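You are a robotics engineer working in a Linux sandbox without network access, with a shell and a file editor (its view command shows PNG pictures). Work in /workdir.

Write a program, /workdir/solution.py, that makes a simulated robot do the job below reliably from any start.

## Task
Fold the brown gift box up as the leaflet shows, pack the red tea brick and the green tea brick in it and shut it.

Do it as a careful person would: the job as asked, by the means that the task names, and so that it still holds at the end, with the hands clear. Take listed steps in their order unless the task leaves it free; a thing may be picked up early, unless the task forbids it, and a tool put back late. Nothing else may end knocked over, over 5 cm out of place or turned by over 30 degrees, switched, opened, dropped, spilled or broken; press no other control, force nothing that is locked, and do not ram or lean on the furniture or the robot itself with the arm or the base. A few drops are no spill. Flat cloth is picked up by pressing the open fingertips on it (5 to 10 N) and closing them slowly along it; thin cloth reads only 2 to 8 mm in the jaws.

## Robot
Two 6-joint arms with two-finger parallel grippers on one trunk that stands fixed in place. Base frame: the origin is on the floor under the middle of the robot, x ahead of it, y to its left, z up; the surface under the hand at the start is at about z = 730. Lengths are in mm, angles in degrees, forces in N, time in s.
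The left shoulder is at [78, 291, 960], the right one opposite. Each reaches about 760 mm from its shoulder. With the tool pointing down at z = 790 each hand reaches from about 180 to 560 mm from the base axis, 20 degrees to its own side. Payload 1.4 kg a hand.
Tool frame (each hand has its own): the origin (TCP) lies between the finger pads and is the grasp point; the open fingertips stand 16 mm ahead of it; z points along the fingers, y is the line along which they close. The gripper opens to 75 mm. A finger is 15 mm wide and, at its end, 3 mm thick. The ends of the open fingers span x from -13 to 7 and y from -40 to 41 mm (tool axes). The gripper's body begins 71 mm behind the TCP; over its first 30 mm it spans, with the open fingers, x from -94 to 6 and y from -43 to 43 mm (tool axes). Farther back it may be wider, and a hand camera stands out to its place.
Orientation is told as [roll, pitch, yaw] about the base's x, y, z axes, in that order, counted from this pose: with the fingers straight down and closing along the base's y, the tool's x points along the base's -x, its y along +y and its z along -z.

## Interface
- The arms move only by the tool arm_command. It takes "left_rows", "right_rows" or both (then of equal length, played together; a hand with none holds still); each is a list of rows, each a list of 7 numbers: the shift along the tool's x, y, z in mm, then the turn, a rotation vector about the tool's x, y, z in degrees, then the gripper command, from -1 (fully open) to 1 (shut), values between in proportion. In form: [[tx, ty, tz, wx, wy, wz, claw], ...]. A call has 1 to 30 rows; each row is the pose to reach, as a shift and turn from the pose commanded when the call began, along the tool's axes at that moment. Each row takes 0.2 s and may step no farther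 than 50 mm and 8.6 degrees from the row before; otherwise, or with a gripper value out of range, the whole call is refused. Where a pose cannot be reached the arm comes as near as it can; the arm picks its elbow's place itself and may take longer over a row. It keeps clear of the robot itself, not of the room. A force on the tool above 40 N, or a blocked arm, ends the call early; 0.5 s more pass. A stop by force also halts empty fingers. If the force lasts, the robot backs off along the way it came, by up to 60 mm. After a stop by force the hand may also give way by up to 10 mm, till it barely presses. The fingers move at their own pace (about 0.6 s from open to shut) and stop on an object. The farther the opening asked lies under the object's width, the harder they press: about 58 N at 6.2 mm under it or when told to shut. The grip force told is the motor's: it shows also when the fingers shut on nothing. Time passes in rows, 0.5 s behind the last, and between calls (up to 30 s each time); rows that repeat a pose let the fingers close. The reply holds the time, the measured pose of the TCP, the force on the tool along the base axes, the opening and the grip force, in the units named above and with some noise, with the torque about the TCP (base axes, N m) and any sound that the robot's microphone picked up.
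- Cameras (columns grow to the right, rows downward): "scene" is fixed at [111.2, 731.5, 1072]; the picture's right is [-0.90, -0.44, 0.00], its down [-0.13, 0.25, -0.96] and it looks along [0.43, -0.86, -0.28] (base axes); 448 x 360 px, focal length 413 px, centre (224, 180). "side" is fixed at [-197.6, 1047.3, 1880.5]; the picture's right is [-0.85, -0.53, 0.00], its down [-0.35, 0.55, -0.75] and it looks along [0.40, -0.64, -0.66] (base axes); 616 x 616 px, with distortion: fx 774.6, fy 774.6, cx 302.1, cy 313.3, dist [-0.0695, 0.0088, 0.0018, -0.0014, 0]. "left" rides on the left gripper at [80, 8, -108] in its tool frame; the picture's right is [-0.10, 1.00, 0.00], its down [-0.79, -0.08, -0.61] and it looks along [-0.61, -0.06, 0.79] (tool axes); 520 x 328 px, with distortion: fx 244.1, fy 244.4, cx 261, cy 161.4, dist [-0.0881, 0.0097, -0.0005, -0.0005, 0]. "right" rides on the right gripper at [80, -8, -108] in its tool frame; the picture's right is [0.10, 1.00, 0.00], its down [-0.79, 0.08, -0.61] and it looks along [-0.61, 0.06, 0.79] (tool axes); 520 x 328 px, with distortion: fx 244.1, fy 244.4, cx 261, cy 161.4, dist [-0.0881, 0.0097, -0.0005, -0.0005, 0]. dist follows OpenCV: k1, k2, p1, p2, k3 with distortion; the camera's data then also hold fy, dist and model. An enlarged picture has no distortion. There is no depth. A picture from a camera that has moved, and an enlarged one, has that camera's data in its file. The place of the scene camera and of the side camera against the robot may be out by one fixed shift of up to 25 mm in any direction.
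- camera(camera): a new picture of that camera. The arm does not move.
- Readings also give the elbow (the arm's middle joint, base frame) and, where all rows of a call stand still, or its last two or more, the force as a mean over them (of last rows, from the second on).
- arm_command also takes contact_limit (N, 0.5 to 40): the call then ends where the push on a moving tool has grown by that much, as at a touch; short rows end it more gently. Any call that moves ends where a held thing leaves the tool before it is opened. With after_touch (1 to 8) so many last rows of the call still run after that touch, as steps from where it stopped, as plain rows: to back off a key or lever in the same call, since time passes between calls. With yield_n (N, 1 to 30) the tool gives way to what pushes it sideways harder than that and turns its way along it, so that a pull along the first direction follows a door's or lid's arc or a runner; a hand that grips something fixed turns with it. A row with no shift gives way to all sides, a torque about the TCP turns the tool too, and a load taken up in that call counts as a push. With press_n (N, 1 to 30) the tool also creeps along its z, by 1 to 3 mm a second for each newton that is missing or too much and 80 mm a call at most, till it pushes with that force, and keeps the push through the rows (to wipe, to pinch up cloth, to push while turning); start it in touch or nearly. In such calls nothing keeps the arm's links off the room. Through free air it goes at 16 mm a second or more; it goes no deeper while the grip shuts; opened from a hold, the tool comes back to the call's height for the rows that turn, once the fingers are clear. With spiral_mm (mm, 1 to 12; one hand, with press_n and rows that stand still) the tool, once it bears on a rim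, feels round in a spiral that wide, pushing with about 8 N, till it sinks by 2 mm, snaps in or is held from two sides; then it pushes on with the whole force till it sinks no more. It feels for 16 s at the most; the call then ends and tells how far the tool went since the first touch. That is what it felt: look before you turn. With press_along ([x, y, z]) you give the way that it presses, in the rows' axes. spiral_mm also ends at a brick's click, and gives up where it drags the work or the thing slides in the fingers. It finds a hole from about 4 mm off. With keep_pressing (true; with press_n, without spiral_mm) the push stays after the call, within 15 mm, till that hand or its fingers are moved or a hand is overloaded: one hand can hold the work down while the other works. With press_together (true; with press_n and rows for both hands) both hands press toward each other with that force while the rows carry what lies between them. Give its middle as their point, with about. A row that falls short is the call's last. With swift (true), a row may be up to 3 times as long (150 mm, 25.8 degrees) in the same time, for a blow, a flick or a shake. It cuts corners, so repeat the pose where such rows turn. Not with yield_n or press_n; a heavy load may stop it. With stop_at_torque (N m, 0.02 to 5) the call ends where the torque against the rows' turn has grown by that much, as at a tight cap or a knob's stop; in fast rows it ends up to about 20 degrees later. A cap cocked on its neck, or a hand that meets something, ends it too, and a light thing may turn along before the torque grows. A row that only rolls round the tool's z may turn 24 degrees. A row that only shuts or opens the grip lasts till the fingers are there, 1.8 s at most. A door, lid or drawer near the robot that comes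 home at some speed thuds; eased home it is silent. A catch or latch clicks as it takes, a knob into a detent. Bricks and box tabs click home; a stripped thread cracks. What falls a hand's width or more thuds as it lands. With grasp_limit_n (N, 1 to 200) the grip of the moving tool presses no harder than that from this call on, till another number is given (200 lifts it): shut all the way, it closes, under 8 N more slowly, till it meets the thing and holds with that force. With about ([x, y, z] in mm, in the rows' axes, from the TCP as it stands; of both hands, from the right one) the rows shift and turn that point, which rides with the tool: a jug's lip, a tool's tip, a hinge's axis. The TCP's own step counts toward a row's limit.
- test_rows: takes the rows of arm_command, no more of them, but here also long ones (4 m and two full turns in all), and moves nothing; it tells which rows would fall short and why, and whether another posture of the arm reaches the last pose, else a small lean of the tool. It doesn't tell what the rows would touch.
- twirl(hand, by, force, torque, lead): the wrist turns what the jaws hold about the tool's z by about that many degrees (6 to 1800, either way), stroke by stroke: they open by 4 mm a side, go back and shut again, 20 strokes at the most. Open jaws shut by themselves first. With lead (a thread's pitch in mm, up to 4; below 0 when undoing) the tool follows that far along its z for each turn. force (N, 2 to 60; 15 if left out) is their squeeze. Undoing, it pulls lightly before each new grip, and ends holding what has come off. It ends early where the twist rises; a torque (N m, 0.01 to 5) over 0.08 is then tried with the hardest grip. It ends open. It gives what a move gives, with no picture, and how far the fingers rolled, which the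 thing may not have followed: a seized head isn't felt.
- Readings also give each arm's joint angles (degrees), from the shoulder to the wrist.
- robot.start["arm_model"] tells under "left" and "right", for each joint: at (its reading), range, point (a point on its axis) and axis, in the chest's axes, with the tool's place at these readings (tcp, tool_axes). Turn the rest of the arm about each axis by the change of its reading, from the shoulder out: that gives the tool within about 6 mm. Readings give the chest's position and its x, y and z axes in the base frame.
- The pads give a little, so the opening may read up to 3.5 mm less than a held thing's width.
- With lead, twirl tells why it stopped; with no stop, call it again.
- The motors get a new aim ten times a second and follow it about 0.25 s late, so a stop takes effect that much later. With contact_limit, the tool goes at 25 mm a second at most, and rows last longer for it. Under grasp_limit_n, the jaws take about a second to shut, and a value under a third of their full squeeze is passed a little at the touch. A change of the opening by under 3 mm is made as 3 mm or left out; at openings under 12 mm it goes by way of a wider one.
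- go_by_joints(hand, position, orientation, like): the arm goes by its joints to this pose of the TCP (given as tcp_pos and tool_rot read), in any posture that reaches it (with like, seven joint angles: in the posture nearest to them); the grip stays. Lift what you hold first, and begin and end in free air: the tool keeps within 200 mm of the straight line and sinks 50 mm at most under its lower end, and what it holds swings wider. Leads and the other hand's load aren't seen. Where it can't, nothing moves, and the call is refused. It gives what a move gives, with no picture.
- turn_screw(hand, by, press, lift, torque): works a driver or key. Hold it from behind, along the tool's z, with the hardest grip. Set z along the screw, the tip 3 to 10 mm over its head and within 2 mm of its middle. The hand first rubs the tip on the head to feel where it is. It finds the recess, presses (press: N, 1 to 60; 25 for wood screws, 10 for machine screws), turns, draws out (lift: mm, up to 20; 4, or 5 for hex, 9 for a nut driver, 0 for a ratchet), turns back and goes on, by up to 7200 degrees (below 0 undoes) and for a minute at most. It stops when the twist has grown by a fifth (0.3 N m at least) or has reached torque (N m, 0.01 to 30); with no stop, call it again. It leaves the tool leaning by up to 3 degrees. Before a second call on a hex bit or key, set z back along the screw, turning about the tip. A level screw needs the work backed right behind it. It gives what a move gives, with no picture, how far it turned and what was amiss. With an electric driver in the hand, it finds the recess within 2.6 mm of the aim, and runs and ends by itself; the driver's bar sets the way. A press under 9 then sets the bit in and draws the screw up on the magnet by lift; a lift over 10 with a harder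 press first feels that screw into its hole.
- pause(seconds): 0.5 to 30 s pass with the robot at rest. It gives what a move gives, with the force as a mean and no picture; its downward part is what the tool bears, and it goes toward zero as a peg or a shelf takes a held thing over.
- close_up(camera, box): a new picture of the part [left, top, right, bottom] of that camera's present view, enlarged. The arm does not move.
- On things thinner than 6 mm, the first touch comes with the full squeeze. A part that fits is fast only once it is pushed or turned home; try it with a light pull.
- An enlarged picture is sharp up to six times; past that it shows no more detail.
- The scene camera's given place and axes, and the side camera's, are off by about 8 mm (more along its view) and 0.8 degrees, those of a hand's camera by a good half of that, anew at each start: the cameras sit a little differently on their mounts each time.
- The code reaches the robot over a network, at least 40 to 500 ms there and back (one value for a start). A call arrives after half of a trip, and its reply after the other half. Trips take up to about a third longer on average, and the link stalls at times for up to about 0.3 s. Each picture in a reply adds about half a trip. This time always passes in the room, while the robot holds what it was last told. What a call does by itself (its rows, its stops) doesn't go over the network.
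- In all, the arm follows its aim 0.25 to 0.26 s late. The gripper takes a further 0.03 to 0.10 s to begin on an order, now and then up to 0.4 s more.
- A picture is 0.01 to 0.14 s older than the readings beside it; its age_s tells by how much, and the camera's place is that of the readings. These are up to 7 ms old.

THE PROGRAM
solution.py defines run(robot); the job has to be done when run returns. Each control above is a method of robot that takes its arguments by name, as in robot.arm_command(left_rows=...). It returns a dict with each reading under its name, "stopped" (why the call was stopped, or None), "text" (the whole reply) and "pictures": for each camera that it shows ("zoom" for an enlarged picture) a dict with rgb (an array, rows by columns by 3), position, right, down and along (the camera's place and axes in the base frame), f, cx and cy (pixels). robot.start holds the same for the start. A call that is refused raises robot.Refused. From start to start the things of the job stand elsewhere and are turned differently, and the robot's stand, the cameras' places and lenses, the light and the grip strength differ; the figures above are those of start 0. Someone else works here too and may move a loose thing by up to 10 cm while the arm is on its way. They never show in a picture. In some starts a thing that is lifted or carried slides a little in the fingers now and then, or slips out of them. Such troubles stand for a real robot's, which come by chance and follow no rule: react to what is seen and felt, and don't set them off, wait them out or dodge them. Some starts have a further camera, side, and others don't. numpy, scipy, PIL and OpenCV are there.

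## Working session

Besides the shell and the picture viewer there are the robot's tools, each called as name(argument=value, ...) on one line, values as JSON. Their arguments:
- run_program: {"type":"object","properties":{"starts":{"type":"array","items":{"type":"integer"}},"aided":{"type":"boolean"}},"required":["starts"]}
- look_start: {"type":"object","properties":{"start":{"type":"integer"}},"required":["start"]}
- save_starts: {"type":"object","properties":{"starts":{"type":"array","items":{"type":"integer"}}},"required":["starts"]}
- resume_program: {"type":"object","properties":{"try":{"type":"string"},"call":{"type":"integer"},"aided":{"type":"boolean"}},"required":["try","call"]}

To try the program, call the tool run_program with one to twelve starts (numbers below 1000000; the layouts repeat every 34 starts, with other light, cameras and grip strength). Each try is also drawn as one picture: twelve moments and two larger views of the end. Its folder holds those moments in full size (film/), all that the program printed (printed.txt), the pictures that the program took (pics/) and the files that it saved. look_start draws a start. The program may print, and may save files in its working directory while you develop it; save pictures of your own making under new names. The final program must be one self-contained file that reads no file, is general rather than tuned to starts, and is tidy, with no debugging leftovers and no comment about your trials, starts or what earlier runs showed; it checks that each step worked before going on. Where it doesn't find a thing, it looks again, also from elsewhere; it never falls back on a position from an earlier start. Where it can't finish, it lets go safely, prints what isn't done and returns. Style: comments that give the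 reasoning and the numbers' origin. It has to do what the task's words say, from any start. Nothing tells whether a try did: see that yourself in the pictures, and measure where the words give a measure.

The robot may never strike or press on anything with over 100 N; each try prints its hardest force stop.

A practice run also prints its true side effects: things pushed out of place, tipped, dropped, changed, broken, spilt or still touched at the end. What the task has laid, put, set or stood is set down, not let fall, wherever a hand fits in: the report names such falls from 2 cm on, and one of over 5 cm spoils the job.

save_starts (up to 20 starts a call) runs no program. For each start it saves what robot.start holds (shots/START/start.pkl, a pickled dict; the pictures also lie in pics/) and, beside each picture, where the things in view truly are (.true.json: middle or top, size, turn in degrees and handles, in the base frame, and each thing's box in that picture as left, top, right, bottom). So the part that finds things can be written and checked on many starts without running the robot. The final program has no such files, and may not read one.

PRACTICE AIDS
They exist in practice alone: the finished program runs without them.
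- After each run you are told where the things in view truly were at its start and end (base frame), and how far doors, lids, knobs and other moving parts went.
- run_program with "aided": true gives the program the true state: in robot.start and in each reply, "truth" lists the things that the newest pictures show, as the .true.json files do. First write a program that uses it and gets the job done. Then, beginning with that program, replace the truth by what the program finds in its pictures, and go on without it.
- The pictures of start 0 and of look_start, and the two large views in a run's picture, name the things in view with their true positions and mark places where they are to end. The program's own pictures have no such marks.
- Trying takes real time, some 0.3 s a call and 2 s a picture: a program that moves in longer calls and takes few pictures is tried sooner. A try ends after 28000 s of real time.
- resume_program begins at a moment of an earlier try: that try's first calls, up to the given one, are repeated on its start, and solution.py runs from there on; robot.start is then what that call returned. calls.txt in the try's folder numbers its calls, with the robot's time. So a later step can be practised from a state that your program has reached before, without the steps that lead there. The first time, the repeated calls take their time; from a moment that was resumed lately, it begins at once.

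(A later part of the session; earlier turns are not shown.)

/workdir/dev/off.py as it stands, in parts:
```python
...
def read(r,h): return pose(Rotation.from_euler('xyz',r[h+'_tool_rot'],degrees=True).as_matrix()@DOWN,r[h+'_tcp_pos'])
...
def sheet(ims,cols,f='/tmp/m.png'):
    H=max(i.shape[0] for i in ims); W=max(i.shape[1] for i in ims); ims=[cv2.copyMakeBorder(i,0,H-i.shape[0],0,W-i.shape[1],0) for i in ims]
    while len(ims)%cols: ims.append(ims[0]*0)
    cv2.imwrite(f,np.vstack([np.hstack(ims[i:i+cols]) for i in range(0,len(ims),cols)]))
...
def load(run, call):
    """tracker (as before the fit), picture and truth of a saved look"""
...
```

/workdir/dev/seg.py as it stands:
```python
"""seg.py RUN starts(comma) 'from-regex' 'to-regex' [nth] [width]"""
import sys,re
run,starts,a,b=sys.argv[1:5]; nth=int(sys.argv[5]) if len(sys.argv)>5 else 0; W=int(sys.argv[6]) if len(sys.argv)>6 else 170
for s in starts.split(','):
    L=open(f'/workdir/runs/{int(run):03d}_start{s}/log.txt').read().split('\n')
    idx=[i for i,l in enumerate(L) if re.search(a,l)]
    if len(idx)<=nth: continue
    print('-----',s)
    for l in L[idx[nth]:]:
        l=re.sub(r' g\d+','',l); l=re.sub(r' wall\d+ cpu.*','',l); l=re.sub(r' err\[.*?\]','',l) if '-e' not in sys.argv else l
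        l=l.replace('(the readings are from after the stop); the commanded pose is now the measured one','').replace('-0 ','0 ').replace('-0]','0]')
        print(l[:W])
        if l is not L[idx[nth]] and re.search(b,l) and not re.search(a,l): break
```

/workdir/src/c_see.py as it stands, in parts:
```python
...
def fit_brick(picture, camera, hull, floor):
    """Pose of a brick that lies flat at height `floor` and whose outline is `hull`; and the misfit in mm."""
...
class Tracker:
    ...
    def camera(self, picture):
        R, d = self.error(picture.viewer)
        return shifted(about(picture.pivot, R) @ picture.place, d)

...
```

```bash
cd /workdir && python3 dev/seg.py 048 1,2,4,5,9,11,13,19,32 'WORK front wall' '== mark front wall|AGAIN' 0 170 | grep -v "look \|^hold"
```

```text
----- 1
WORK front wall right 10
touch -4 [0.9 -0.2 -0.0] [0.3 -0.5 2.4] [-1 -2 10]
ploughed c237 t561 l:F[5 -1 20] w0.0 r:F[-4 -2 -2] w36.1 B[424 -155]118 FW=2 WT=2 IW=16
raised c238 t566 l:F[5 -1 18] w0.0 r:F[-4 -1 1] w36.1 B[424 -155]118 LFE=84 LS=82 FW=62 WT=8 IW=25 RFE=84 RS=84
deep c239 t568 l:F[4 -2 18] w0.0 r:F[-1 -1 0] w22.3 B[424 -155]118 LFE=82 FW=47 WT=2 IW=16 RFE=82
bent c240 t573 l:F[4 -2 17] w0.0 r:F[-2 1 31] w23.7 B[424 -155]118 FW=39 WT=14 IW=30 [-10.7 5.3]
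clamped c241 t575 l:F[4 -1 17] w0.0 r:F[2 1 30] w3.5 B[425 -156]118 LFE=87 LS=80 FW=78 WT=0 IW=11 RFE=87 RS=82 [-8.4 8.1]
  # 242 ['stopped in row 5 (right hand): the force on the tool passed its limit at 46 N ']
AGAIN c242 t576 l:F[4 -2 7] w0.0 r:F[1 0 16] w2.5 B[425 -156]118 LFE=98 LS=79 FW=92 WT=-2 IW=9 RFE=100 RS=81 front wall stopped in row 5 (right hand): the force on the to
----- 2
WORK front wall left 10
touch 1.5 [0.3 -2.2 0.0] [0.2 0.2 2.9] [-1 1 4]
ploughed c293 t656 l:F[-3 2 -1] w35.8 r:F[6 1 18] w0.0 B[410 155]-117 FW=3 WT=2 IW=21
raised c294 t660 l:F[-4 2 1] w35.8 r:F[5 1 18] w0.0 B[410 155]-117 LFE=83 RS=82 RFE=83 LS=82 FW=61 WT=8 IW=31
deep c295 t663 l:F[-2 -1 0] w22.1 r:F[5 0 18] w0.0 B[410 155]-117 LFE=82 RFE=81 FW=47 WT=2 IW=20
bent c296 t668 l:F[-3 2 12] w22.7 r:F[4 1 17] w0.0 B[410 155]-117 FW=11 WT=28 IW=46 [-23.1 -2.5]
clamped c297 t670 l:F[-1 -2 5] w3.1 r:F[4 1 18] w0.0 B[410 155]-118 FW=6 WT=66 IW=20 [-39.8 -1.5]
creased c298 t674 l:F[-3 2 4] w2.7 r:F[5 1 18] w0.0 B[410 155]-118 FW=10 WT=87 IW=15 [-39.0 -3.0]
front up c301 t682 l:F[0 0 -1] w35.6 r:F[0 0 -1] w0.0 B[409 152]-117 FW=17 WT=48 IW=16
== mark front wall call 301 t682
----- 4
WORK front wall left 12
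touch -1 [-1.4 -2.6 0.0] [-0.2 -0.1 0.1] [0 2 5]
ploughed c218 t508 l:F[-5 1 1] w36.4 r:F[5 -3 18] w0.0 B[436 177]-74 WT=2 IW=18
raised c219 t512 l:F[-4 1 1] w36.0 r:F[5 -2 18] w0.0 B[437 177]-74 LFE=84 RFE=83 LS=84 RS=84 FW=58 WT=10 IW=28
deep c220 t515 l:F[-3 -2 0] w22.4 r:F[4 -3 18] w0.0 B[437 177]-74 LFE=82 RFE=82 FW=46 WT=2 IW=16
bent c221 t519 l:F[-3 2 20] w22.4 r:F[5 -2 18] w0.0 B[437 177]-74 FW=0 WT=62 IW=26 [-24.7 3.7]
clamped c222 t521 l:F[-2 1 18] w2.4 r:F[5 -2 18] w0.0 B[437 177]-74 WT=84 IW=9 [-42.1 4.2]
creased c223 t526 l:F[-1 2 17] w2.4 r:F[5 -3 18] w0.0 B[437 177]-74 WT=99 IW=15 [-40.9 7.0]
front up c226 t534 l:F[1 1 -1] w36.4 r:F[-1 2 -1] w0.0 B[434 174]-73 FW=17 WT=55 IW=14
== mark front wall call 226 t534
----- 5
WORK front wall left 12
touch -4 [1.3 -2.4 -0.0] [0.1 0.5 -0.7] [0 2 5]
ploughed c209 t444 l:F[-2 2 -1] w35.7 r:F[6 -2 18] w0.0 B[390 10]-104 FW=2 WT=2 IW=18
raised c210 t448 l:F[-3 1 1] w35.7 r:F[5 -2 19] w0.0 B[390 10]-104 RFE=83 RS=83 FW=60 WT=9 IW=26 LFE=84 LS=83
deep c211 t451 l:F[-2 0 0] w22.1 r:F[4 -3 18] w0.0 B[390 10]-104 RFE=82 FW=47 WT=2 IW=16 LFE=82
bent c212 t455 l:F[-4 2 26] w23.8 r:F[4 -2 17] w0.0 B[390 10]-104 FW=16 WT=45 IW=25 [-22.6 7.0]
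clamped c213 t456 l:F[-3 2 21] w17.7 r:F[5 -2 18] w0.0 B[390 10]-104 FW=11 WT=80 IW=15 [-34.1 7.2]
creased c214 t461 l:F[2 2 30] w17.7 r:F[4 -2 16] w0.0 B[390 10]-104 FW=31 WT=83 [-34.5 13.6]
front up c217 t468 l:F[0 2 -1] w36.4 r:F[0 0 -1] w0.0 B[387 7]-104 FW=25 WT=48 IW=13
== mark front wall call 217 t468
----- 9
WORK front wall right 10
touch -4 [0.1 2.2 -0.0] [0.2 1.3 0.6] [-1 -1 6]
ploughed c220 t535 l:F[5 -1 18] w0.0 r:F[-2 -1 -1] w35.7 B[395 -152]120 IW=22 WT=1 FW=2
raised c221 t539 l:F[6 -1 18] w0.0 r:F[-4 -1 2] w35.7 B[395 -152]120 LS=84 RFE=83 IW=36 WT=8 FW=60 RS=83 LFE=84
deep c222 t542 l:F[5 0 18] w0.0 r:F[-2 1 1] w22.1 B[395 -152]120 RFE=82 IW=23 WT=2 FW=48 LFE=82
bent c223 t547 l:F[5 -1 18] w0.0 r:F[-3 2 29] w23.1 B[395 -152]120 IW=27 WT=20 FW=37 [-15.2 5.3]
clamped c224 t549 l:F[5 -1 18] w0.0 r:F[-1 3 29] w19.4 B[395 -152]120 IW=23 WT=45 FW=36 [-27.5 6.4]
  # 225 ['stopped in row 5 (right hand): the force on the tool passed its limit at 47 N ']
AGAIN c225 t551 l:F[5 -1 7] w0.0 r:F[1 3 21] w17.7 B[395 -152]120 WT=44 FW=51 front wall stopped in row 5 (right hand): the force on the tool passed its limit at 47 N (th
----- 11
WORK front wall right 12
touch 1.5 [2.2 2.7 -0.0] [0.5 0.0 1.4] [-3 -1 5]
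ploughed c238 t500 l:F[4 3 21] w0.0 r:F[-2 -1 -1] w36.0 B[425 -167]74 IW=18 WT=3 FW=4
raised c239 t504 l:F[3 3 20] w0.0 r:F[-3 -1 0] w36.0 B[425 -167]74 RFE=84 IW=25 WT=9 FW=58 RS=84 LFE=83 LS=83
deep c240 t507 l:F[4 2 20] w0.0 r:F[-2 0 2] w22.4 B[425 -167]74 RFE=81 IW=16 WT=2 FW=46 LFE=81
bent c241 t511 l:F[3 3 20] w0.0 r:F[-2 -1 14] w22.0 B[425 -168]74 IW=34 WT=51 FW=0 [-23.4 1.7]
clamped c242 t512 l:F[3 3 21] w0.0 r:F[-1 -3 15] w2.4 B[425 -168]74 IW=12 WT=80 [-39.7 2.1]
creased c243 t517 l:F[4 3 21] w0.0 r:F[-1 0 13] w2.4 B[425 -168]74 IW=13 WT=98 LID=0 [-38.4 3.7]
front up c246 t524 l:F[-1 -3 -1] w0.0 r:F[0 -1 0] w36.4 B[424 -167]74 WT=54 FW=15
== mark front wall call 246 t524
----- 13
WORK front wall right 12
touch -4 [0.1 0.6 -0.0] [0.2 -0.0 0.2] [0 -3 9]
ploughed c191 t441 l:F[3 2 20] w0.0 r:F[-4 -2 0] w36.2 B[431 -176]75 WT=2 IW=16
raised c192 t445 l:F[3 2 19] w0.0 r:F[-4 -1 2] w36.0 B[431 -176]75 RFE=83 RS=83 FW=56 WT=10 IW=27 LFE=83 LS=84
deep c193 t448 l:F[3 3 20] w0.0 r:F[-3 0 1] w22.3 B[431 -176]75 RFE=82 FW=44 WT=2 IW=15 LFE=81
bent c194 t452 l:F[3 2 18] w0.0 r:F[-2 -1 15] w22.0 B[431 -176]75 FW=0 WT=54 IW=32 [-21.4 1.5]
clamped c195 t454 l:F[3 3 20] w0.0 r:F[-1 -3 13] w2.9 B[432 -176]75 WT=78 IW=16 [-37.7 2.4]
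creased c196 t459 l:F[3 2 19] w0.0 r:F[-1 0 11] w2.6 B[432 -176]75 WT=98 IW=14 [-35.9 2.0]
front up c199 t466 l:F[-2 -3 0] w0.0 r:F[0 0 0] w35.4 B[430 -175]74 FW=13 WT=54 IW=12
== mark front wall call 199 t466
----- 19
WORK front wall right 6
touch 1.5 [-0.9 2.4 -0.0] [2.3 1.3 4.4] [-2 -1 4]
ploughed c206 t473 l:F[5 -2 18] w0.0 r:F[-5 -2 0] w36.1 B[412 -148]124 FW=3 WT=3 IW=17
raised c207 t477 l:F[5 -2 18] w0.0 r:F[-4 -1 2] w36.0 B[412 -148]124 RS=79 LS=82 RFE=82 FW=62 WT=9 LFE=83 IW=26
deep c208 t480 l:F[5 -2 18] w0.0 r:F[-2 1 1] w22.2 B[412 -148]124 FW=49 WT=1 LFE=81 IW=16
bent c209 t484 l:F[5 -2 17] w0.0 r:F[-3 -2 18] w23.0 B[412 -148]124 FW=9 WT=49 IW=28 [-20.1 -0.1]
clamped c210 t486 l:F[5 -1 18] w0.0 r:F[-2 -1 13] w10.6 B[412 -148]124 WT=82 IW=11 [-34.0 2.4]
  # 211 ['stopped in row 4 (right hand): the held thing left the tool; the commanded pose is now the measured one']
AGAIN c211 t487 l:F[3 -1 7] w0.0 r:F[0 2 4] w2.5 B[412 -148]124 FW=0 WT=92 IW=12 front wall stopped in row 4 (right hand): the held thing left the tool; the commanded pos
----- 32
WORK front wall left 13
touch -4 [1.3 1.0 -0.0] [-0.3 1.2 1.9] [0 1 5]
ploughed c258 t586 l:F[-3 0 -1] w36.1 r:F[4 1 17] w0.0 B[430 9]-107 FW=2 WT=2 IW=20
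raised c259 t590 l:F[-3 0 1] w36.1 r:F[4 1 17] w0.0 B[430 9]-107 LS=81 FW=57 WT=9 LFE=82 IW=32
deep c260 t592 l:F[-2 0 1] w22.4 r:F[3 1 16] w0.0 B[430 9]-107 RS=82 LS=80 FW=45 WT=2 LFE=78 IW=19
bent c261 t596 l:F[-2 2 21] w23.4 r:F[3 1 16] w0.0 B[430 9]-107 FW=0 WT=62 IW=28 [-19.5 3.4]
clamped c262 t598 l:F[0 1 15] w2.9 r:F[4 1 17] w0.0 B[430 9]-107 WT=81 IW=14 [-39.1 3.8]
creased c263 t603 l:F[1 1 14] w2.9 r:F[4 1 17] w0.0 B[430 9]-107 WT=95 IW=20 [-36.7 3.6]
front up c266 t610 l:F[1 2 0] w35.6 r:F[0 0 -1] w0.0 B[429 9]-107 FW=13 WT=52 IW=15
== mark front wall call 266 t610
```

```bash
cd /workdir && head -40 runs/048_start15/log.txt | cut -c1-220; grep -h "brick (red\|  brick " runs/048_start*/log.txt | cut -c1-200 | head -70; grep -ho "heard: .*" runs/04[5-8]*/log.txt | sort | uniq -c; grep -n "def fit_brick" -A42 src/c_see.py
```

```text
cal left 0.34 [3.1 2.1 5.9]
cal right 0.53 [1.7 1.0 1.0]
overlook c7 t5 B[494 40]21 0.84 [501.8 25.4 20.4]
  brick red [('[509 297]', -24, 6.7), ('[518 290]', -17, 3.5), ('[522 288]', -4, 7.3)]
  brick green [('[561 -146]', 122, 8.2), ('[565 -141]', 131, 7.6)]
found c7 t5 B[494 40]21 335 776
WORK room where the red brick lay left 15
  brick red [('[514 304]', -19, 0.5)]
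brick gripped c13 t24 l:F[-2 1 1] w47.6 g34 B[494 40]21
set down c16 t33 l:F[0 0 5] w47.6 g35 B[494 40]21
== mark room where the red brick lay call 17 t35 wall77 cpu5 mb123
WORK room where the green brick lay right 15
  brick green [('[570 -130]', 141, 6.6)]
  brick green [('[603 -104]', 126, 2.9)]
  # 25 ['right hand out of reach, approached as far as the arm can: row 15 (row 15: joint 4 at its end (1 is at the shoulder); short by 29.0 mm and 0.0 degrees)']
AGAIN c25 t46 r:F[-1 1 1] w75.2 g0 B[494 40]21 room where the green brick lay as the arm can: row 15 (row 15: joint 4 at its end (1 is at the shoulder); short by 29.0 m
  # 27 ['right hand out of reach, approached as far as the arm can: row 4 (row 4: joint 4 at its end (1 is at the shoulder); short by 9.0 mm and 0.0 degrees)']
overlook c32 t55 B[494 40]21 0.78 [502.1 26.4 20.4]
== mark recovered call 32 t55 wall125 cpu7 mb124
WORK room where the green brick lay right 15
  # 35 ['right hand out of reach, approached as far as the arm can: row 12 (row 12: joint 4 at its end (1 is at the shoulder); short by 34.0 mm and 2.0 degrees)']
AGAIN c35 t67 r:F[1 -1 -0] w75.2 g0 B[494 40]21 room where the green brick lay as the arm can: row 12 (row 12: joint 4 at its end (1 is at the shoulder); short by 34.0 m
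  # 37 ['right hand out of reach, approached as far as the arm can: row 2 (row 2: joint 4 at its end (1 is at the shoulder); short by 7.0 mm and 0.0 degrees)']
overlook c42 t75 B[494 40]21 0.79 [502.2 26.5 20.6]
== mark recovered call 42 t75 wall161 cpu9 mb124
WORK room where the green brick lay right 15
  # 45 ['right hand out of reach, approached as far as the arm can: row 12 (row 12: joint 4 at its end (1 is at the shoulder); short by 35.0 mm and 2.0 degrees)']
AGAIN c45 t87 r:F[-1 1 0] w75.2 g0 B[494 40]21 room where the green brick lay as the arm can: row 12 (row 12: joint 4 at its end (1 is at the shoulder); short by 35.0 m
  # 47 ['right hand out of reach, approached as far as the arm can: row 2 (row 2: joint 4 at its end (1 is at the shoulder); short by 4.0 mm and 0.0 degrees)']
  # 48 ['right hand out of reach, approached as far as the arm can: row 2 (row 2: joint 4 at its end (1 is at the shoulder); short by 5.0 mm and 0.0 degrees)']
  # 49 ['right hand out of reach, approached as far as the arm can: row 2 (row 2: joint 4 at its end (1 is at the shoulder); short by 8.0 mm and 0.0 degrees)']
overlook c54 t98 B[494 40]21 0.79 [503.7 25.9 20.9]
== mark recovered call 54 t98 wall202 cpu11 mb124
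WORK room where the green brick lay right 15
  # 57 ['right hand out of reach, approached as far as the arm can: row 12 (row 12: joint 4 at its end (1 is at the shoulder); short by 32.0 mm and 2.0 degrees)']
AGAIN c57 t108 r:F[-0 0 1] w75.2 g0 B[494 40]21 room where the green brick lay as the arm can: row 12 (row 12: joint 4 at its end (1 is at the shoulder); short by 32.0 m
  # 59 ['right hand out of reach, approached as far as the arm can: row 2 (row 2: joint 4 at its end (1 is at the shoulder); short by 3.0 mm and 0.0 degrees)']
  # 60 ['right hand out of reach, approached as far as the arm can: row 2 (row 2: joint 4 at its end (1 is at the shoulder); short by 5.0 mm and 0.0 degrees)']
  # 61 ['right hand out of reach, approached as far as the arm can: row 2 (row 2: joint 4 at its end (1 is at the shoulder); short by 12.0 mm and 1.0 degrees)']
overlook c66 t119 B[494 40]21 0.78 [505.0 25.6 21.2]
  brick red [('[462 183]', 146, 0.9), ('[470 179]', 147, 1.9), ('[467 161]', 111, 9.2)]
  brick green [('[479 -284]', 82, 2.6), ('[486 -281]', 77, 4.3), ('[472 -273]', 89, 4.8)]
  brick red [('[465 184]', 148, 0.4)]
  brick green [('[475 -285]', 77, 1.3)]
  brick red [('[458 172]', 24, 4.3), ('[457 173]', 17, 6.8), ('[459 172]', 9, 5.7)]
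  brick green [('[423 -269]', 8, 5.5), ('[222 -330]', 76, 9.6), ('[432 -267]', 3, 6.0), ('[427 -260]', 8, 1.3)]
  brick red [('[455 177]', 17, 6.9), ('[459 167]', 13, 3.7)]
  brick red [('[452 172]', 16, 0.8)]
  brick green [('[424 -263]', 7, 0.7)]
  brick red [('[399 424]', 19, 2.2)]
  brick trouble stopped in row 3 (left hand): the held thing left the tool; the commanded pose is now the measured one
  brick red [('[401 421]', 19, 1.7)]
  brick red [('[401 421]', 19, 2.1)]
  brick trouble the box is not where it was
  brick red [('[401 438]', -160, 0.7)]
  brick trouble the box is not where it was
  brick green [('[407 -439]', 160, 1.2)]
  brick green [('[485 -65]', 3, 1.3)]
  brick red [('[417 432]', 20, 0.4)]
  brick red [('[500 -17]', 10, 4.1)]
  brick red [('[444 162]', 72, 7.7), ('[442 160]', 75, 1.3), ('[445 164]', 76, 6.2)]
  brick green [('[415 -314]', -160, 5.9), ('[421 -302]', 1, 6.4), ('[419 -303]', 18, 1.2)]
  brick red [('[437 163]', 74, 1.0)]
  brick green [('[417 -313]', 19, 0.5)]
  brick green [('[415 -421]', 162, 1.7)]
  brick trouble the box is not where it was
  brick green [('[409 -433]', 161, 1.0)]
  brick trouble as the arm can: row 1 (row 1: the arm would meet the robot's body; short by 7.0 mm and 1.0 degrees)
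  brick red [('[406 433]', 21, 0.7)]
  brick red [('[362 105]', 0, 1.9)]
  brick green [('[414 -422]', -18, 1.2)]
  brick red [('[509 297]', -24, 6.7), ('[518 290]', -17, 3.5), ('[522 288]', -4, 7.3)]
  brick green [('[561 -146]', 122, 8.2), ('[565 -141]', 131, 7.6)]
  brick red [('[514 304]', -19, 0.5)]
  brick green [('[570 -130]', 141, 6.6)]
  brick green [('[603 -104]', 126, 2.9)]
  brick red [('[426 255]', 113, 4.5), ('[426 254]', -171, 1.4), ('[431 262]', 9, 4.2)]
  brick green [('[325 -253]', -20, 5.2), ('[329 -239]', -23, 5.4), ('[326 -236]', 159, 0.8)]
  brick red [('[420 259]', 8, 0.3)]
  brick green [('[332 -236]', -21, 1.6)]
  brick green [('[308 -307]', -19, 1.7)]
  brick green [('[310 -307]', -20, 1.8)]
  brick green [('[417 -437]', 161, 1.2)]
  brick green [('[350 61]', 59, 1.5)]
  brick green [('[350 60]', 59, 1.4)]
  brick green [('[369 66]', 60, 1.6)]
  brick red [('[443 205]', 64, 5.5), ('[445 205]', 56, 1.0), ('[452 212]', 48, 3.7)]
  brick green [('[373 -274]', 53, 6.2), ('[379 -268]', 50, 3.0), ('[372 -260]', 46, 1.5)]
  brick red [('[447 205]', 57, 1.4)]
  brick green [('[369 -268]', 48, 0.6)]
  brick red [('[442 226]', 29, 2.1), ('[450 222]', 31, 1.6), ('[454 225]', 27, 6.4)]
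  brick green [('[497 -200]', 77, 3.7), ('[496 -190]', 83, 7.5), ('[499 -197]', 68, 8.3)]
  brick red [('[445 222]', 29, 0.9)]
  brick green [('[494 -202]', 67, 0.5)]
  brick red [('[424 223]', 111, 4.7), ('[424 223]', -46, 2.2), ('[429 229]', 126, 6.8)]
  brick green [('[433 -275]', -14, 5.3), ('[443 -266]', 165, 5.6), ('[437 -260]', 166, 1.5)]
  brick red [('[424 229]', -47, 0.4)]
  brick green [('[437 -262]', -12, 1.1)]
  brick red [('[475 277]', 79, 3.6), ('[486 268]', 76, 1.0), ('[490 272]', 77, 7.7)]
  brick green [('[499 -162]', 66, 3.8), ('[507 -160]', 7, 8.6), ('[502 -160]', 4, 10.8)]
  brick red [('[477 267]', 77, 0.6)]
  brick green [('[496 -164]', 3, 0.8)]
  brick green [('[498 -166]', 4, 0.6)]
  brick red [('[398 447]', 19, 1.0)]
  brick red [('[493 55]', 61, 2.2)]
  brick green [('[394 -432]', -20, 0.4)]
  brick green [('[457 8]', 105, 1.3)]
  brick red [('[384 204]', 92, 14.8), ('[384 197]', 94, 1.7), ('[385 202]', 94, 4.0)]
  brick green [('[415 -266]', 8, 8.7), ('[420 -264]', 1, 6.1), ('[413 -256]', 5, 0.8)]
  brick red [('[381 196]', 94, 1.0)]
      3 heard: click, click']
157:def fit_brick(picture, camera, hull, floor):
158-    """Pose of a brick that lies flat at height `floor` and whose outline is `hull`; and the misfit in mm."""
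159-    ways = np.array([(cos(a), sin(a)) for a in range(0, 360, 10)])
160-    reach = hull @ ways.T
161-    # Where something hides the brick, the hull only tells how far it reaches at the least.
162-    whole = picture.shows(hull[reach.argmax(0)] + 4 * ways, np.full(len(ways), 99))
163-    corners = np.array(list(itertools.product((-0.48, 0.48), (-0.47, 0.47), (0.05, 0.95)))) * BRICK  # rounded
164-    guess = picture.on_level(camera, (hull.min(0) + hull.max(0)) / 2, floor + BRICK[2] / 2)
165-    scale = picture.project(camera, guess)[1] / picture.f
166-
167-    def misfit(x):
168-        uv = picture.project(camera, carry(planar(*x, floor), corners))[0]
169-        over = ((uv @ ways.T).max(0) - reach.max(0)) * scale
170-        return np.where(whole, over, np.minimum(over, 0.05 * over))
171-
172-    fit = min((least_squares(misfit, (*guess[:2], turn), loss='soft_l1', max_nfev=25) for turn in (0, 60, 120)),
173-              key=lambda f: f.cost)
174-    return planar(*fit.x, floor), np.sqrt(np.mean(fit.fun ** 2)) + 6 * max(0, 0.75 - whole.mean())
175-
176-
177-# ---------------------------------------------------------------- following the box
178-def _blank_samples():
179-    """A map of the blank's panels in half-millimetre cells, and points along each panel's rim."""
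180-    cells = np.full((520, 880), -1, 'i1')
181-    rims = []
182-    for index, (_, _, _, outline) in enumerate(PANELS.values()):
183-        corners = np.array(outline, float)
184-        cv2.fillPoly(cells, [((corners + (170, 130)) * 2).round().astype('i4')], index)
185-        after = np.roll(corners, -1, 0)
186-        sense = np.sign((corners[:, 0] * after[:, 1] - corners[:, 1] * after[:, 0]).sum())
187-        for a, b in zip(corners, after):
188-            count, along = int(np.linalg.norm(b - a) / 4), unit(b - a)
189-            rims += [(*(a + (b - a) * (i + 0.5) / count), 0, *(sense * along[::-1] * (1, -1)), 0, index)
190-                     for i in range(count if count > 1 else 0)]
191-    rims = np.array(rims)
192-    return cells, rims[:, :3], rims[:, 3:6], rims[:, 6].astype(int)
193-
194-
195-CELLS, RIM, RIM_OUT, RIM_PANEL = _blank_samples()
196-NAMES = list(PANELS)
197-
198-
199-def carried_by(hinge, name):
```

```bash
cd /workdir && python3 dev/seg.py 048 3,5,7,13 'WORK left side|WORK right side' '== mark|AGAIN' 0 170 | grep -v "^  look\|^over\|^held\|^squeezed" | head -90; cat dev/sub.py; cat dev/mk.sh
```

```text
----- 3
WORK left side left 10
touch -4 [1.5 -1.8 0.0] [0.2 -0.6 -0.1] [-2 1 12]
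rolled c39 t95 l:F[1 -1 29] w45.6 B[438 7]0 LS=34 [6.9 1.9]
pinch top c40 t99 l:F[2 -1 25] w34.8 B[438 6]0 LS=43 [-1.8 6.3]
pinched c42 t104 l:F[2 -1 0] w57.0 B[437 6]0 LS=17 True
touch -4 [-0.6 -1.3 0.0] [-2.2 -0.6 -1.7] [-3 5 9]
under c55 t125 l:F[-1 1 1] w22.0 B[438 5]0 [-33.5 2.0] [-32.1 1.5] [1.4 -0.7 -1.7]
bit c56 t128 l:F[0 2 5] w3.9 B[436 -10]-2 LS=29
swung c58 t137 l:F[1 -3 9] w1.8 B[439 1]-3 LS=125
bitten c59 t142 l:F[0 0 -1] w29.8 B[438 14]-1 LS=71
touch -4 [1.8 1.4 -0.0] [-0.1 0.2 -0.0] [-2 1 7]
== mark left side call 77 t186
----- 5
WORK right side right 13
touch -7 [0.5 2.0 -0.0] [0.5 1.0 -3.2] [-1 -2 11]
rolled c40 t78 r:F[2 -2 24] w43.9 B[352 -47]-4 RS=32 [8.2 -3.6]
pinch top c41 t82 r:F[-1 2 14] w0.0 B[352 -51]-4 RS=11 [1.9 -3.4]
pinched c43 t85 r:F[1 1 -2] w57.5 B[352 -50]-4 False
touch -7 [-0.3 0.1 -0.0] [-1.0 0.3 -3.0] [0 -1 8]
rolled c54 t104 r:F[2 -2 23] w43.2 B[351 -51]-4 RS=43 [8.7 -3.8]
pinch top c55 t108 r:F[0 -2 17] w35.0 B[352 -47]-4 RS=51 [4.3 -3.8]
pinched c57 t112 r:F[1 0 -1] w57.5 B[352 -47]-4 RS=24 True
touch -4 [0.6 1.0 -0.0] [-0.9 0.2 -1.6] [-2 -2 6]
under c69 t127 r:F[-1 -1 1] w21.4 B[353 -43]-4 RS=19 [-31.0 2.1] [-28.4 3.2] [0.3 0.7 -0.6]
bit c70 t129 r:F[0 -2 6] w4.1 B[354 -31]-4 RS=33
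swung c72 t137 r:F[-2 -1 1] w2.0 B[354 -45]-3 RS=121 FW=1 LFE=1
bitten c73 t142 r:F[0 1 -2] w30.3 B[351 -56]-4 RS=68
touch -4 [1.4 0.6 -0.0] [0.8 0.5 -1.4] [0 -1 4]
== mark right side call 91 t178
----- 7
WORK left side left 15
touch -4 [1.5 -3.5 -0.0] [1.5 -1.2 0.9] [0 2 10]
rolled c38 t84 l:F[1 1 29] w44.6 B[397 127]-9 LS=33 [8.6 2.4]
pinch top c39 t88 l:F[3 -1 17] w0.0 B[399 128]-8 LS=10 [-4.9 5.8]
pinched c41 t92 l:F[3 0 0] w57.3 B[398 126]-7 LS=11 False
touch -4 [0.8 -3.1 -0.0] [1.3 0.3 -0.4] [1 0 8]
rolled c52 t115 l:F[3 1 27] w40.2 B[398 126]-7 LS=42 [5.3 1.2]
pinch top c53 t119 l:F[3 -1 23] w35.0 B[398 125]-7 LS=54 [1.7 3.1]
pinched c55 t123 l:F[2 0 -1] w57.4 B[398 125]-7 LS=25 True
touch -7 [0.5 -1.1 -0.0] [-0.6 -0.8 -1.9] [-1 1 5]
under c67 t142 l:F[0 0 1] w22.6 B[398 124]-7 LS=21 [-29.3 1.8] [-30.1 0.2] [-1.5 -0.1 -1.8]
bit c68 t145 l:F[0 1 6] w2.1 B[396 113]-6 LS=50
swung c70 t153 l:F[-1 0 5] w1.9 B[397 119]-9 LS=124
bitten c71 t158 l:F[1 0 -1] w29.9 B[396 126]-6 LS=70
touch -4 [2.1 -0.5 -0.0] [1.8 -0.1 -1.5] [0 1 7]
== mark left side call 89 t199
----- 13
WORK right side right 8
touch -4 [0.5 0.9 -0.0] [-0.2 -0.1 -0.2] [-2 -2 14]
rolled c38 t80 r:F[1 0 25] w44.7 B[447 -110]-30 RS=33 [8.0 -1.1]
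pinch top c39 t84 r:F[1 1 18] w34.8 B[448 -109]-30 RS=41 [-0.0 -1.6]
pinched c41 t87 r:F[1 1 -1] w57.1 B[447 -110]-30 RS=16 True
touch 1.5 [1.1 0.9 0.0] [-0.3 -0.1 2.1] [-4 -5 10]
under c50 t101 r:F[-1 -1 1] w22.3 B[447 -109]-30 [-34.4 5.8] [-34.2 5.4] [1.0 -0.1 -0.3]
bit c51 t102 r:F[-1 -2 6] w3.5 B[453 -94]-28 RS=36
swung c53 t111 r:F[-1 -2 1] w1.7 B[454 -107]-30 tilt1 RS=121 LS=1
bitten c54 t116 r:F[0 0 -1] w29.9 B[445 -119]-31 RS=68 LBE=1
touch -4 [1.9 0.4 -0.0] [0.4 0.3 -0.7] [-1 -1 9]
== mark right side call 72 t155
def sub(f,a,b,n=1):
    f='/workdir/'+f; s=open(f).read(); assert a in s,(f,a[:80]); open(f,'w').write(s.replace(a,b,n))
def cut(f,a,b,new=''):
    """replace from the start of a up to (not including) b"""
    f='/workdir/'+f; s=open(f).read(); i=s.index(a); j=s.index(b,i+1) if b else len(s); open(f,'w').write(s[:i]+new+s[j:])
# usage: mk.sh MINUTES  (wall-clock limit of the next run, from now)
cd /workdir; echo $(( $(date +%s) + 60 * ${1:-45} )) > dev/wall.txt; cat src/[a-h]_*.py dev/dbg.py > solution.py; python3 -m py_compile solution.py
```

```bash
cd /workdir && ls runs/048_start15/pics | head -30; cat dev/mont.py; cat dev/off.py; sed -n 95,156p src/c_see.py
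```

```text
000_left.json
000_left.png
000_right.json
000_right.png
000_scene.json
000_scene.png
000_side.json
000_side.png
003_zoom.json
003_zoom.png
004_zoom.json
004_zoom.png
006_scene.json
006_scene.png
007_left.json
007_left.png
008_right.json
008_right.png
014_left.json
014_left.png
026_right.json
026_right.png
027_scene.json
027_scene.png
029_right.json
029_right.png
030_scene.json
030_scene.png
038_scene.json
038_scene.png
import sys
from PIL import Image, ImageDraw
def mont(files,out,cols=3,W=600):
    ims=[Image.open(f).convert('RGB') for f in files]
    ims=[i.resize((W,int(W*i.size[1]/i.size[0])),Image.LANCZOS) for i in ims]
    rows=[ims[i:i+cols] for i in range(0,len(ims),cols)]
    H=sum(max(i.size[1] for i in r) for r in rows)
    M=Image.new('RGB',(W*min(cols,len(ims)),H)); y=0;k=0
    for r in rows:
        for j,i in enumerate(r):
            M.paste(i,(j*W,y)); ImageDraw.Draw(M).text((j*W+3,y+3),files[k].split('/')[-1],fill=(255,255,0)); k+=1
        y+=max(i.size[1] for i in r)
    M.save(out)
if __name__=='__main__':
    mont(sys.argv[3:],'/tmp/m.png',int(sys.argv[1]),int(sys.argv[2]))
import pickle,json,glob,sys,time
exec(''.join(open(f'/workdir/src/{n}.py').read() for n in ('a_geom','b_arm','c_see')))
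np.set_printoptions(precision=1,suppress=True,linewidth=200)
def read(r,h): return pose(Rotation.from_euler('xyz',r[h+'_tool_rot'],degrees=True).as_matrix()@DOWN,r[h+'_tcp_pos'])
def overlay(t,p,scale=1.5):
    im=np.clip(p.rgb[...,::-1].astype('f4')*1.5,0,255).astype('u1'); im[p.unseen]=im[p.unseen]//2+np.array([60,0,0],'u1'); im=cv2.resize(im,None,fx=scale,fy=scale,interpolation=cv2.INTER_CUBIC)
    for u in p.outline()[0]: cv2.circle(im,tuple(((u+.5)*scale-.5).round().astype(int)),0,(0,255,255))
    for u in t._edges(p)[0]: cv2.circle(im,tuple(((u+.5)*scale-.5).round().astype(int)),1,(0,0,255),-1)
    return im
def sheet(ims,cols,f='/tmp/m.png'):
    H=max(i.shape[0] for i in ims); W=max(i.shape[1] for i in ims); ims=[cv2.copyMakeBorder(i,0,H-i.shape[0],0,W-i.shape[1],0) for i in ims]
    while len(ims)%cols: ims.append(ims[0]*0)
    cv2.imwrite(f,np.vstack([np.hstack(ims[i:i+cols]) for i in range(0,len(ims),cols)]))
def truth_of(n):
    out={}
    for f in glob.glob(f'/workdir/shots/{n}/pics/*.true.json'):
        for t in json.load(open(f))['things']: out[t['name'].replace('brown gift box','box').replace('box ','')]=t
    return out
import os
def load(run, call):
    """tracker (as before the fit), picture and truth of a saved look"""
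    d = glob.glob(f'/workdir/runs/{run}*')[0]; s = pickle.load(open(f'{d}/seen_{call:04d}.pkl', 'rb'))
    cams = [int(l.split()[0]) for l in open(d + '/calls.txt') if l.split()[-1] == 'camera' or 'close_up' in l]
    files = sorted(glob.glob(d + '/pics/*.png'), key=lambda f: int(os.path.basename(f).split('_')[0]))
    f = files[len(files) - (len(cams) - cams.index(call))]
    assert s['viewer'] in os.path.basename(f), f
    data = json.load(open(f[:-3] + 'json')); data['rgb'] = cv2.imread(f)[..., ::-1].copy()
    p = Picture(data, s['viewer']); p.place, p.pivot = s['place'], s['pivot']
    p.hidden = np.unpackbits(s['hidden'])[:p.hidden.size].reshape(p.hidden.shape) > 0; p.sort_colours(s['tint'])
    t = Tracker(); t.x, t.P = s['x'].copy(), s['P'].copy()
    return t, p, s['truth']
def wire(t, p, im, scale):
    cam = t.camera(p)
    for n, M in t.frames().items():
        if n in ('lid', 'lid flap', 'wall top', 'front wall'):
            P = carry(M, [(x, y, 0) for x, y in PANELS[n][3]])
            for a, b in zip(P, np.roll(P, -1, 0)):
                uv, dep = p.project(cam, np.linspace(a, b, 40))
                for u in uv[dep > 10]: cv2.circle(im, tuple(((u + .5) * scale - .5).round().astype(int)), 0, (0, 255, 0))
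    return im

    def sort_colours(self, tint):
        """Against the table, card is 0.5 warmer, the red brick 1 ruddier and the green one 0.6 less so."""
        warm, ruddy = self.warm - tint[0], self.ruddy - tint[1]
        self.bricks = {}
        for name, mask in (('red', ruddy > 0.5), ('green', (ruddy < -0.25) & (ruddy < warm - 0.1))):
            mask = cv2.morphologyEx((mask & (self.light > 2.7)).astype('u1'), cv2.MORPH_OPEN, np.ones((2, 2)))
            count, labels = cv2.connectedComponents(grown(mask, 3).astype('u1'))
            blobs = [np.argwhere((labels == i) & (mask > 0))[:, ::-1].astype('i4') for i in range(1, count)]
            self.bricks[name] = [cv2.convexHull(b)[:, 0] for b in sorted(blobs, key=len)[::-1][:4] if len(b) > 20]
        self.unseen = self.hidden.astype('u1')
        for hull in self.bricks['red'] + self.bricks['green']:
            cv2.fillConvexPoly(self.unseen, hull, 1)
        self.unseen = grown(self.unseen, 3)
        self.card = blur(np.clip((warm - 0.25) / 0.25, -1, 1), 0.7)  # 1 on card, -1 off it

    def outline(self):
        """Points on the card's outline, to a part of a pixel, and their outward normals."""
        on = self.card > 0
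        uv = np.argwhere(on & grown(~on, 1) & ~self.unseen)[:, ::-1].astype(float)
        smooth = blur(self.card, 1.2)
        normal = -unit(np.stack([sample(g, uv) for g in np.gradient(smooth)[::-1]], -1))
        inner, outer = sample(self.card, uv), sample(self.card, uv + 1.5 * normal)
        uv = uv + normal * np.clip(1.5 * inner / np.maximum(inner - outer, 1e-3), 0, 1.5)[:, None]
        clear = sample(smooth, uv - 3 * normal) - sample(smooth, uv + 3 * normal) > 1
        return uv[clear], normal[clear]


def fit_fingertips(picture, tool, width):
    """Where the tool truly is in its camera's frame, from the open fingertips' edges; and a score."""
    corners = np.array([(6.5, 7, -11), (6.5, 2.7, 14.6), (6.2, 1.9, 15.8), (6.2, 0, 15.6), (-6, 0, 15.6),
                        (-20, 0, 0.6)]) + Y * width / 2
    edges = [(a + (b - a) * (i + 0.5) / n, unit(b - a))
             for a, b, n in zip(corners, corners[1:], (14, 2, 6, 6, 8)) for i in range(n)]
    slopes = np.gradient(blur(picture.light + picture.warm, 0.6))[::-1]
    told, eye = inv(picture.place) @ tool, np.eye(4)
    fingers, seen, scores = [], [], []
    for mirror in (vec(1, 1, 1), vec(1, -1, 1)):
        P, along = np.moveaxis(np.array(edges) * mirror, 1, 0)
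        uv, ahead, inside = (picture.project(eye, carry(told, p))[0]
                             for p in (P, P + along, vec(0, width / 2 + 0.3, 3) * mirror))
        normal = unit((ahead - uv)[:, ::-1] * (1, -1))
        normal *= np.sign(((uv - inside) * normal).sum(1))[:, None]
        best = np.zeros(2)
        for reach, step in ((picture.f * 0.09, 1.5), (2, 0.1)):
            shifts = np.stack(np.meshgrid(*[np.arange(-reach, reach, step)] * 2), -1).reshape(-1, 2) + best
            rise = sum(sample(slope, uv + shifts[:, None]) * normal[:, i] for i, slope in enumerate(slopes))
            score = (np.sign(rise) * np.sqrt(abs(rise))).mean(1)
            best = shifts[score.argmax()]
        fingers.append(P)
        seen.append(uv.mean(0) + best)
        scores.append(score.max())
    middle = carry(told, np.mean(fingers, (0, 1)))

    def moved(x):
        return shifted(about(middle, rot(Z, x[3])) @ told, x[:3])

    fit = least_squares(lambda x: (picture.project(eye, carry(moved(x), fingers))[0].mean(1) - seen).ravel(),
                        np.zeros(4))
    return moved(fit.x), min(scores)
```

```bash
cd /workdir && python3 dev/mont.py 2 700 runs/048_start15/pics/008_right.png runs/048_start15/pics/026_right.png runs/048_start15/pics/029_right.png runs/048_start15/pics/030_scene.png
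```

```text
(no output)
```

View /tmp/m.png

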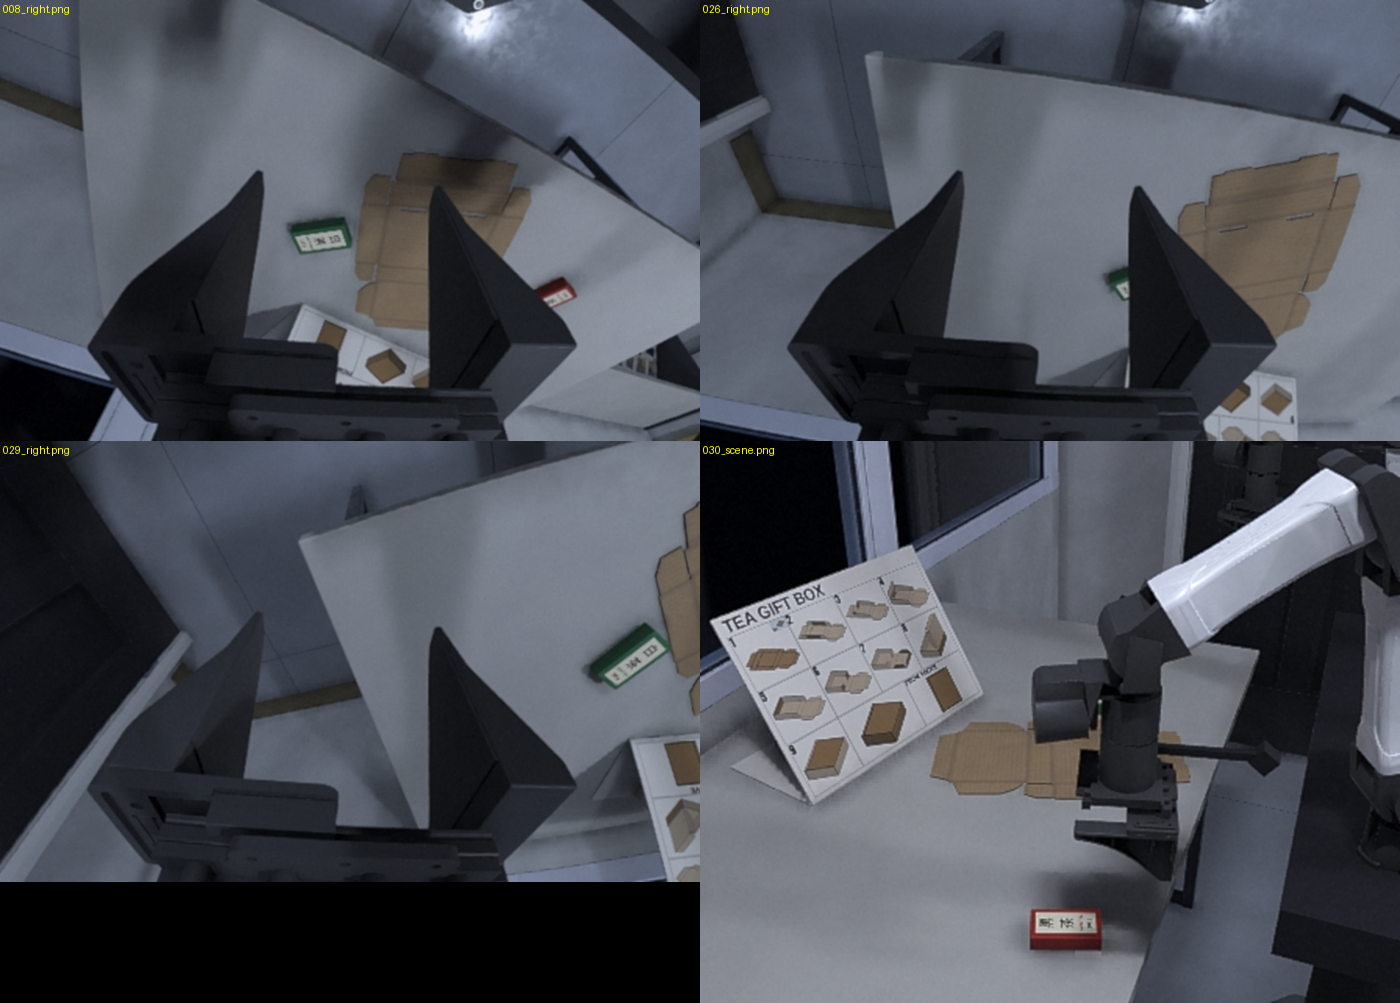

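```bash
cd /workdir && cat > /tmp/b.py <<'E'
exec(open('/workdir/dev/off.py').read())
ims=[]
for run,call in (('048_start15',7),('048_start15',6),('048_start1',7),('048_start1',6),('048_start32',7),('048_start19',7)):
    try: t,p,tr=load(run,call)
    except Exception as e: print(run,call,e); continue
    for col in ('green','red'):
        for h in p.bricks[col]:
            c=h.mean(0).astype(int); im=np.clip(p.rgb[...,::-1].astype('f4')*1.5,0,255).astype('u1'); im[p.hidden]=im[p.hidden]//2+np.array([60,0,0],'u1')
            im=cv2.copyMakeBorder(im,50,50,50,50,0)[c[1]:c[1]+100,c[0]:c[0]+100]; im=cv2.resize(im,None,fx=3,fy=3,interpolation=cv2.INTER_CUBIC)
            cv2.polylines(im,[((h-c+50.5)*3).astype('i4')],True,(0,255,255)); ims.append(im)
            print(run,call,col,fit_brick(p,t.camera(p),h,731)[1])
sheet(ims,5)
E
python3 /tmp/b.py
```

```text
048_start15 7 green 9.835204986497303
048_start15 7 red 8.006616069385904
048_start15 6 red 3.4234055621463515
048_start1 7 green 1.7572439274829177
048_start1 7 red 5.992503377476474
048_start1 6 green 6.74288731799288
048_start1 6 red 6.669543721981789
048_start32 7 green 1.5882752113116785
048_start32 7 red 6.211366727187665
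048_start19 7 green 1.3113119476714932
048_start19 7 red 4.105441306879273
```

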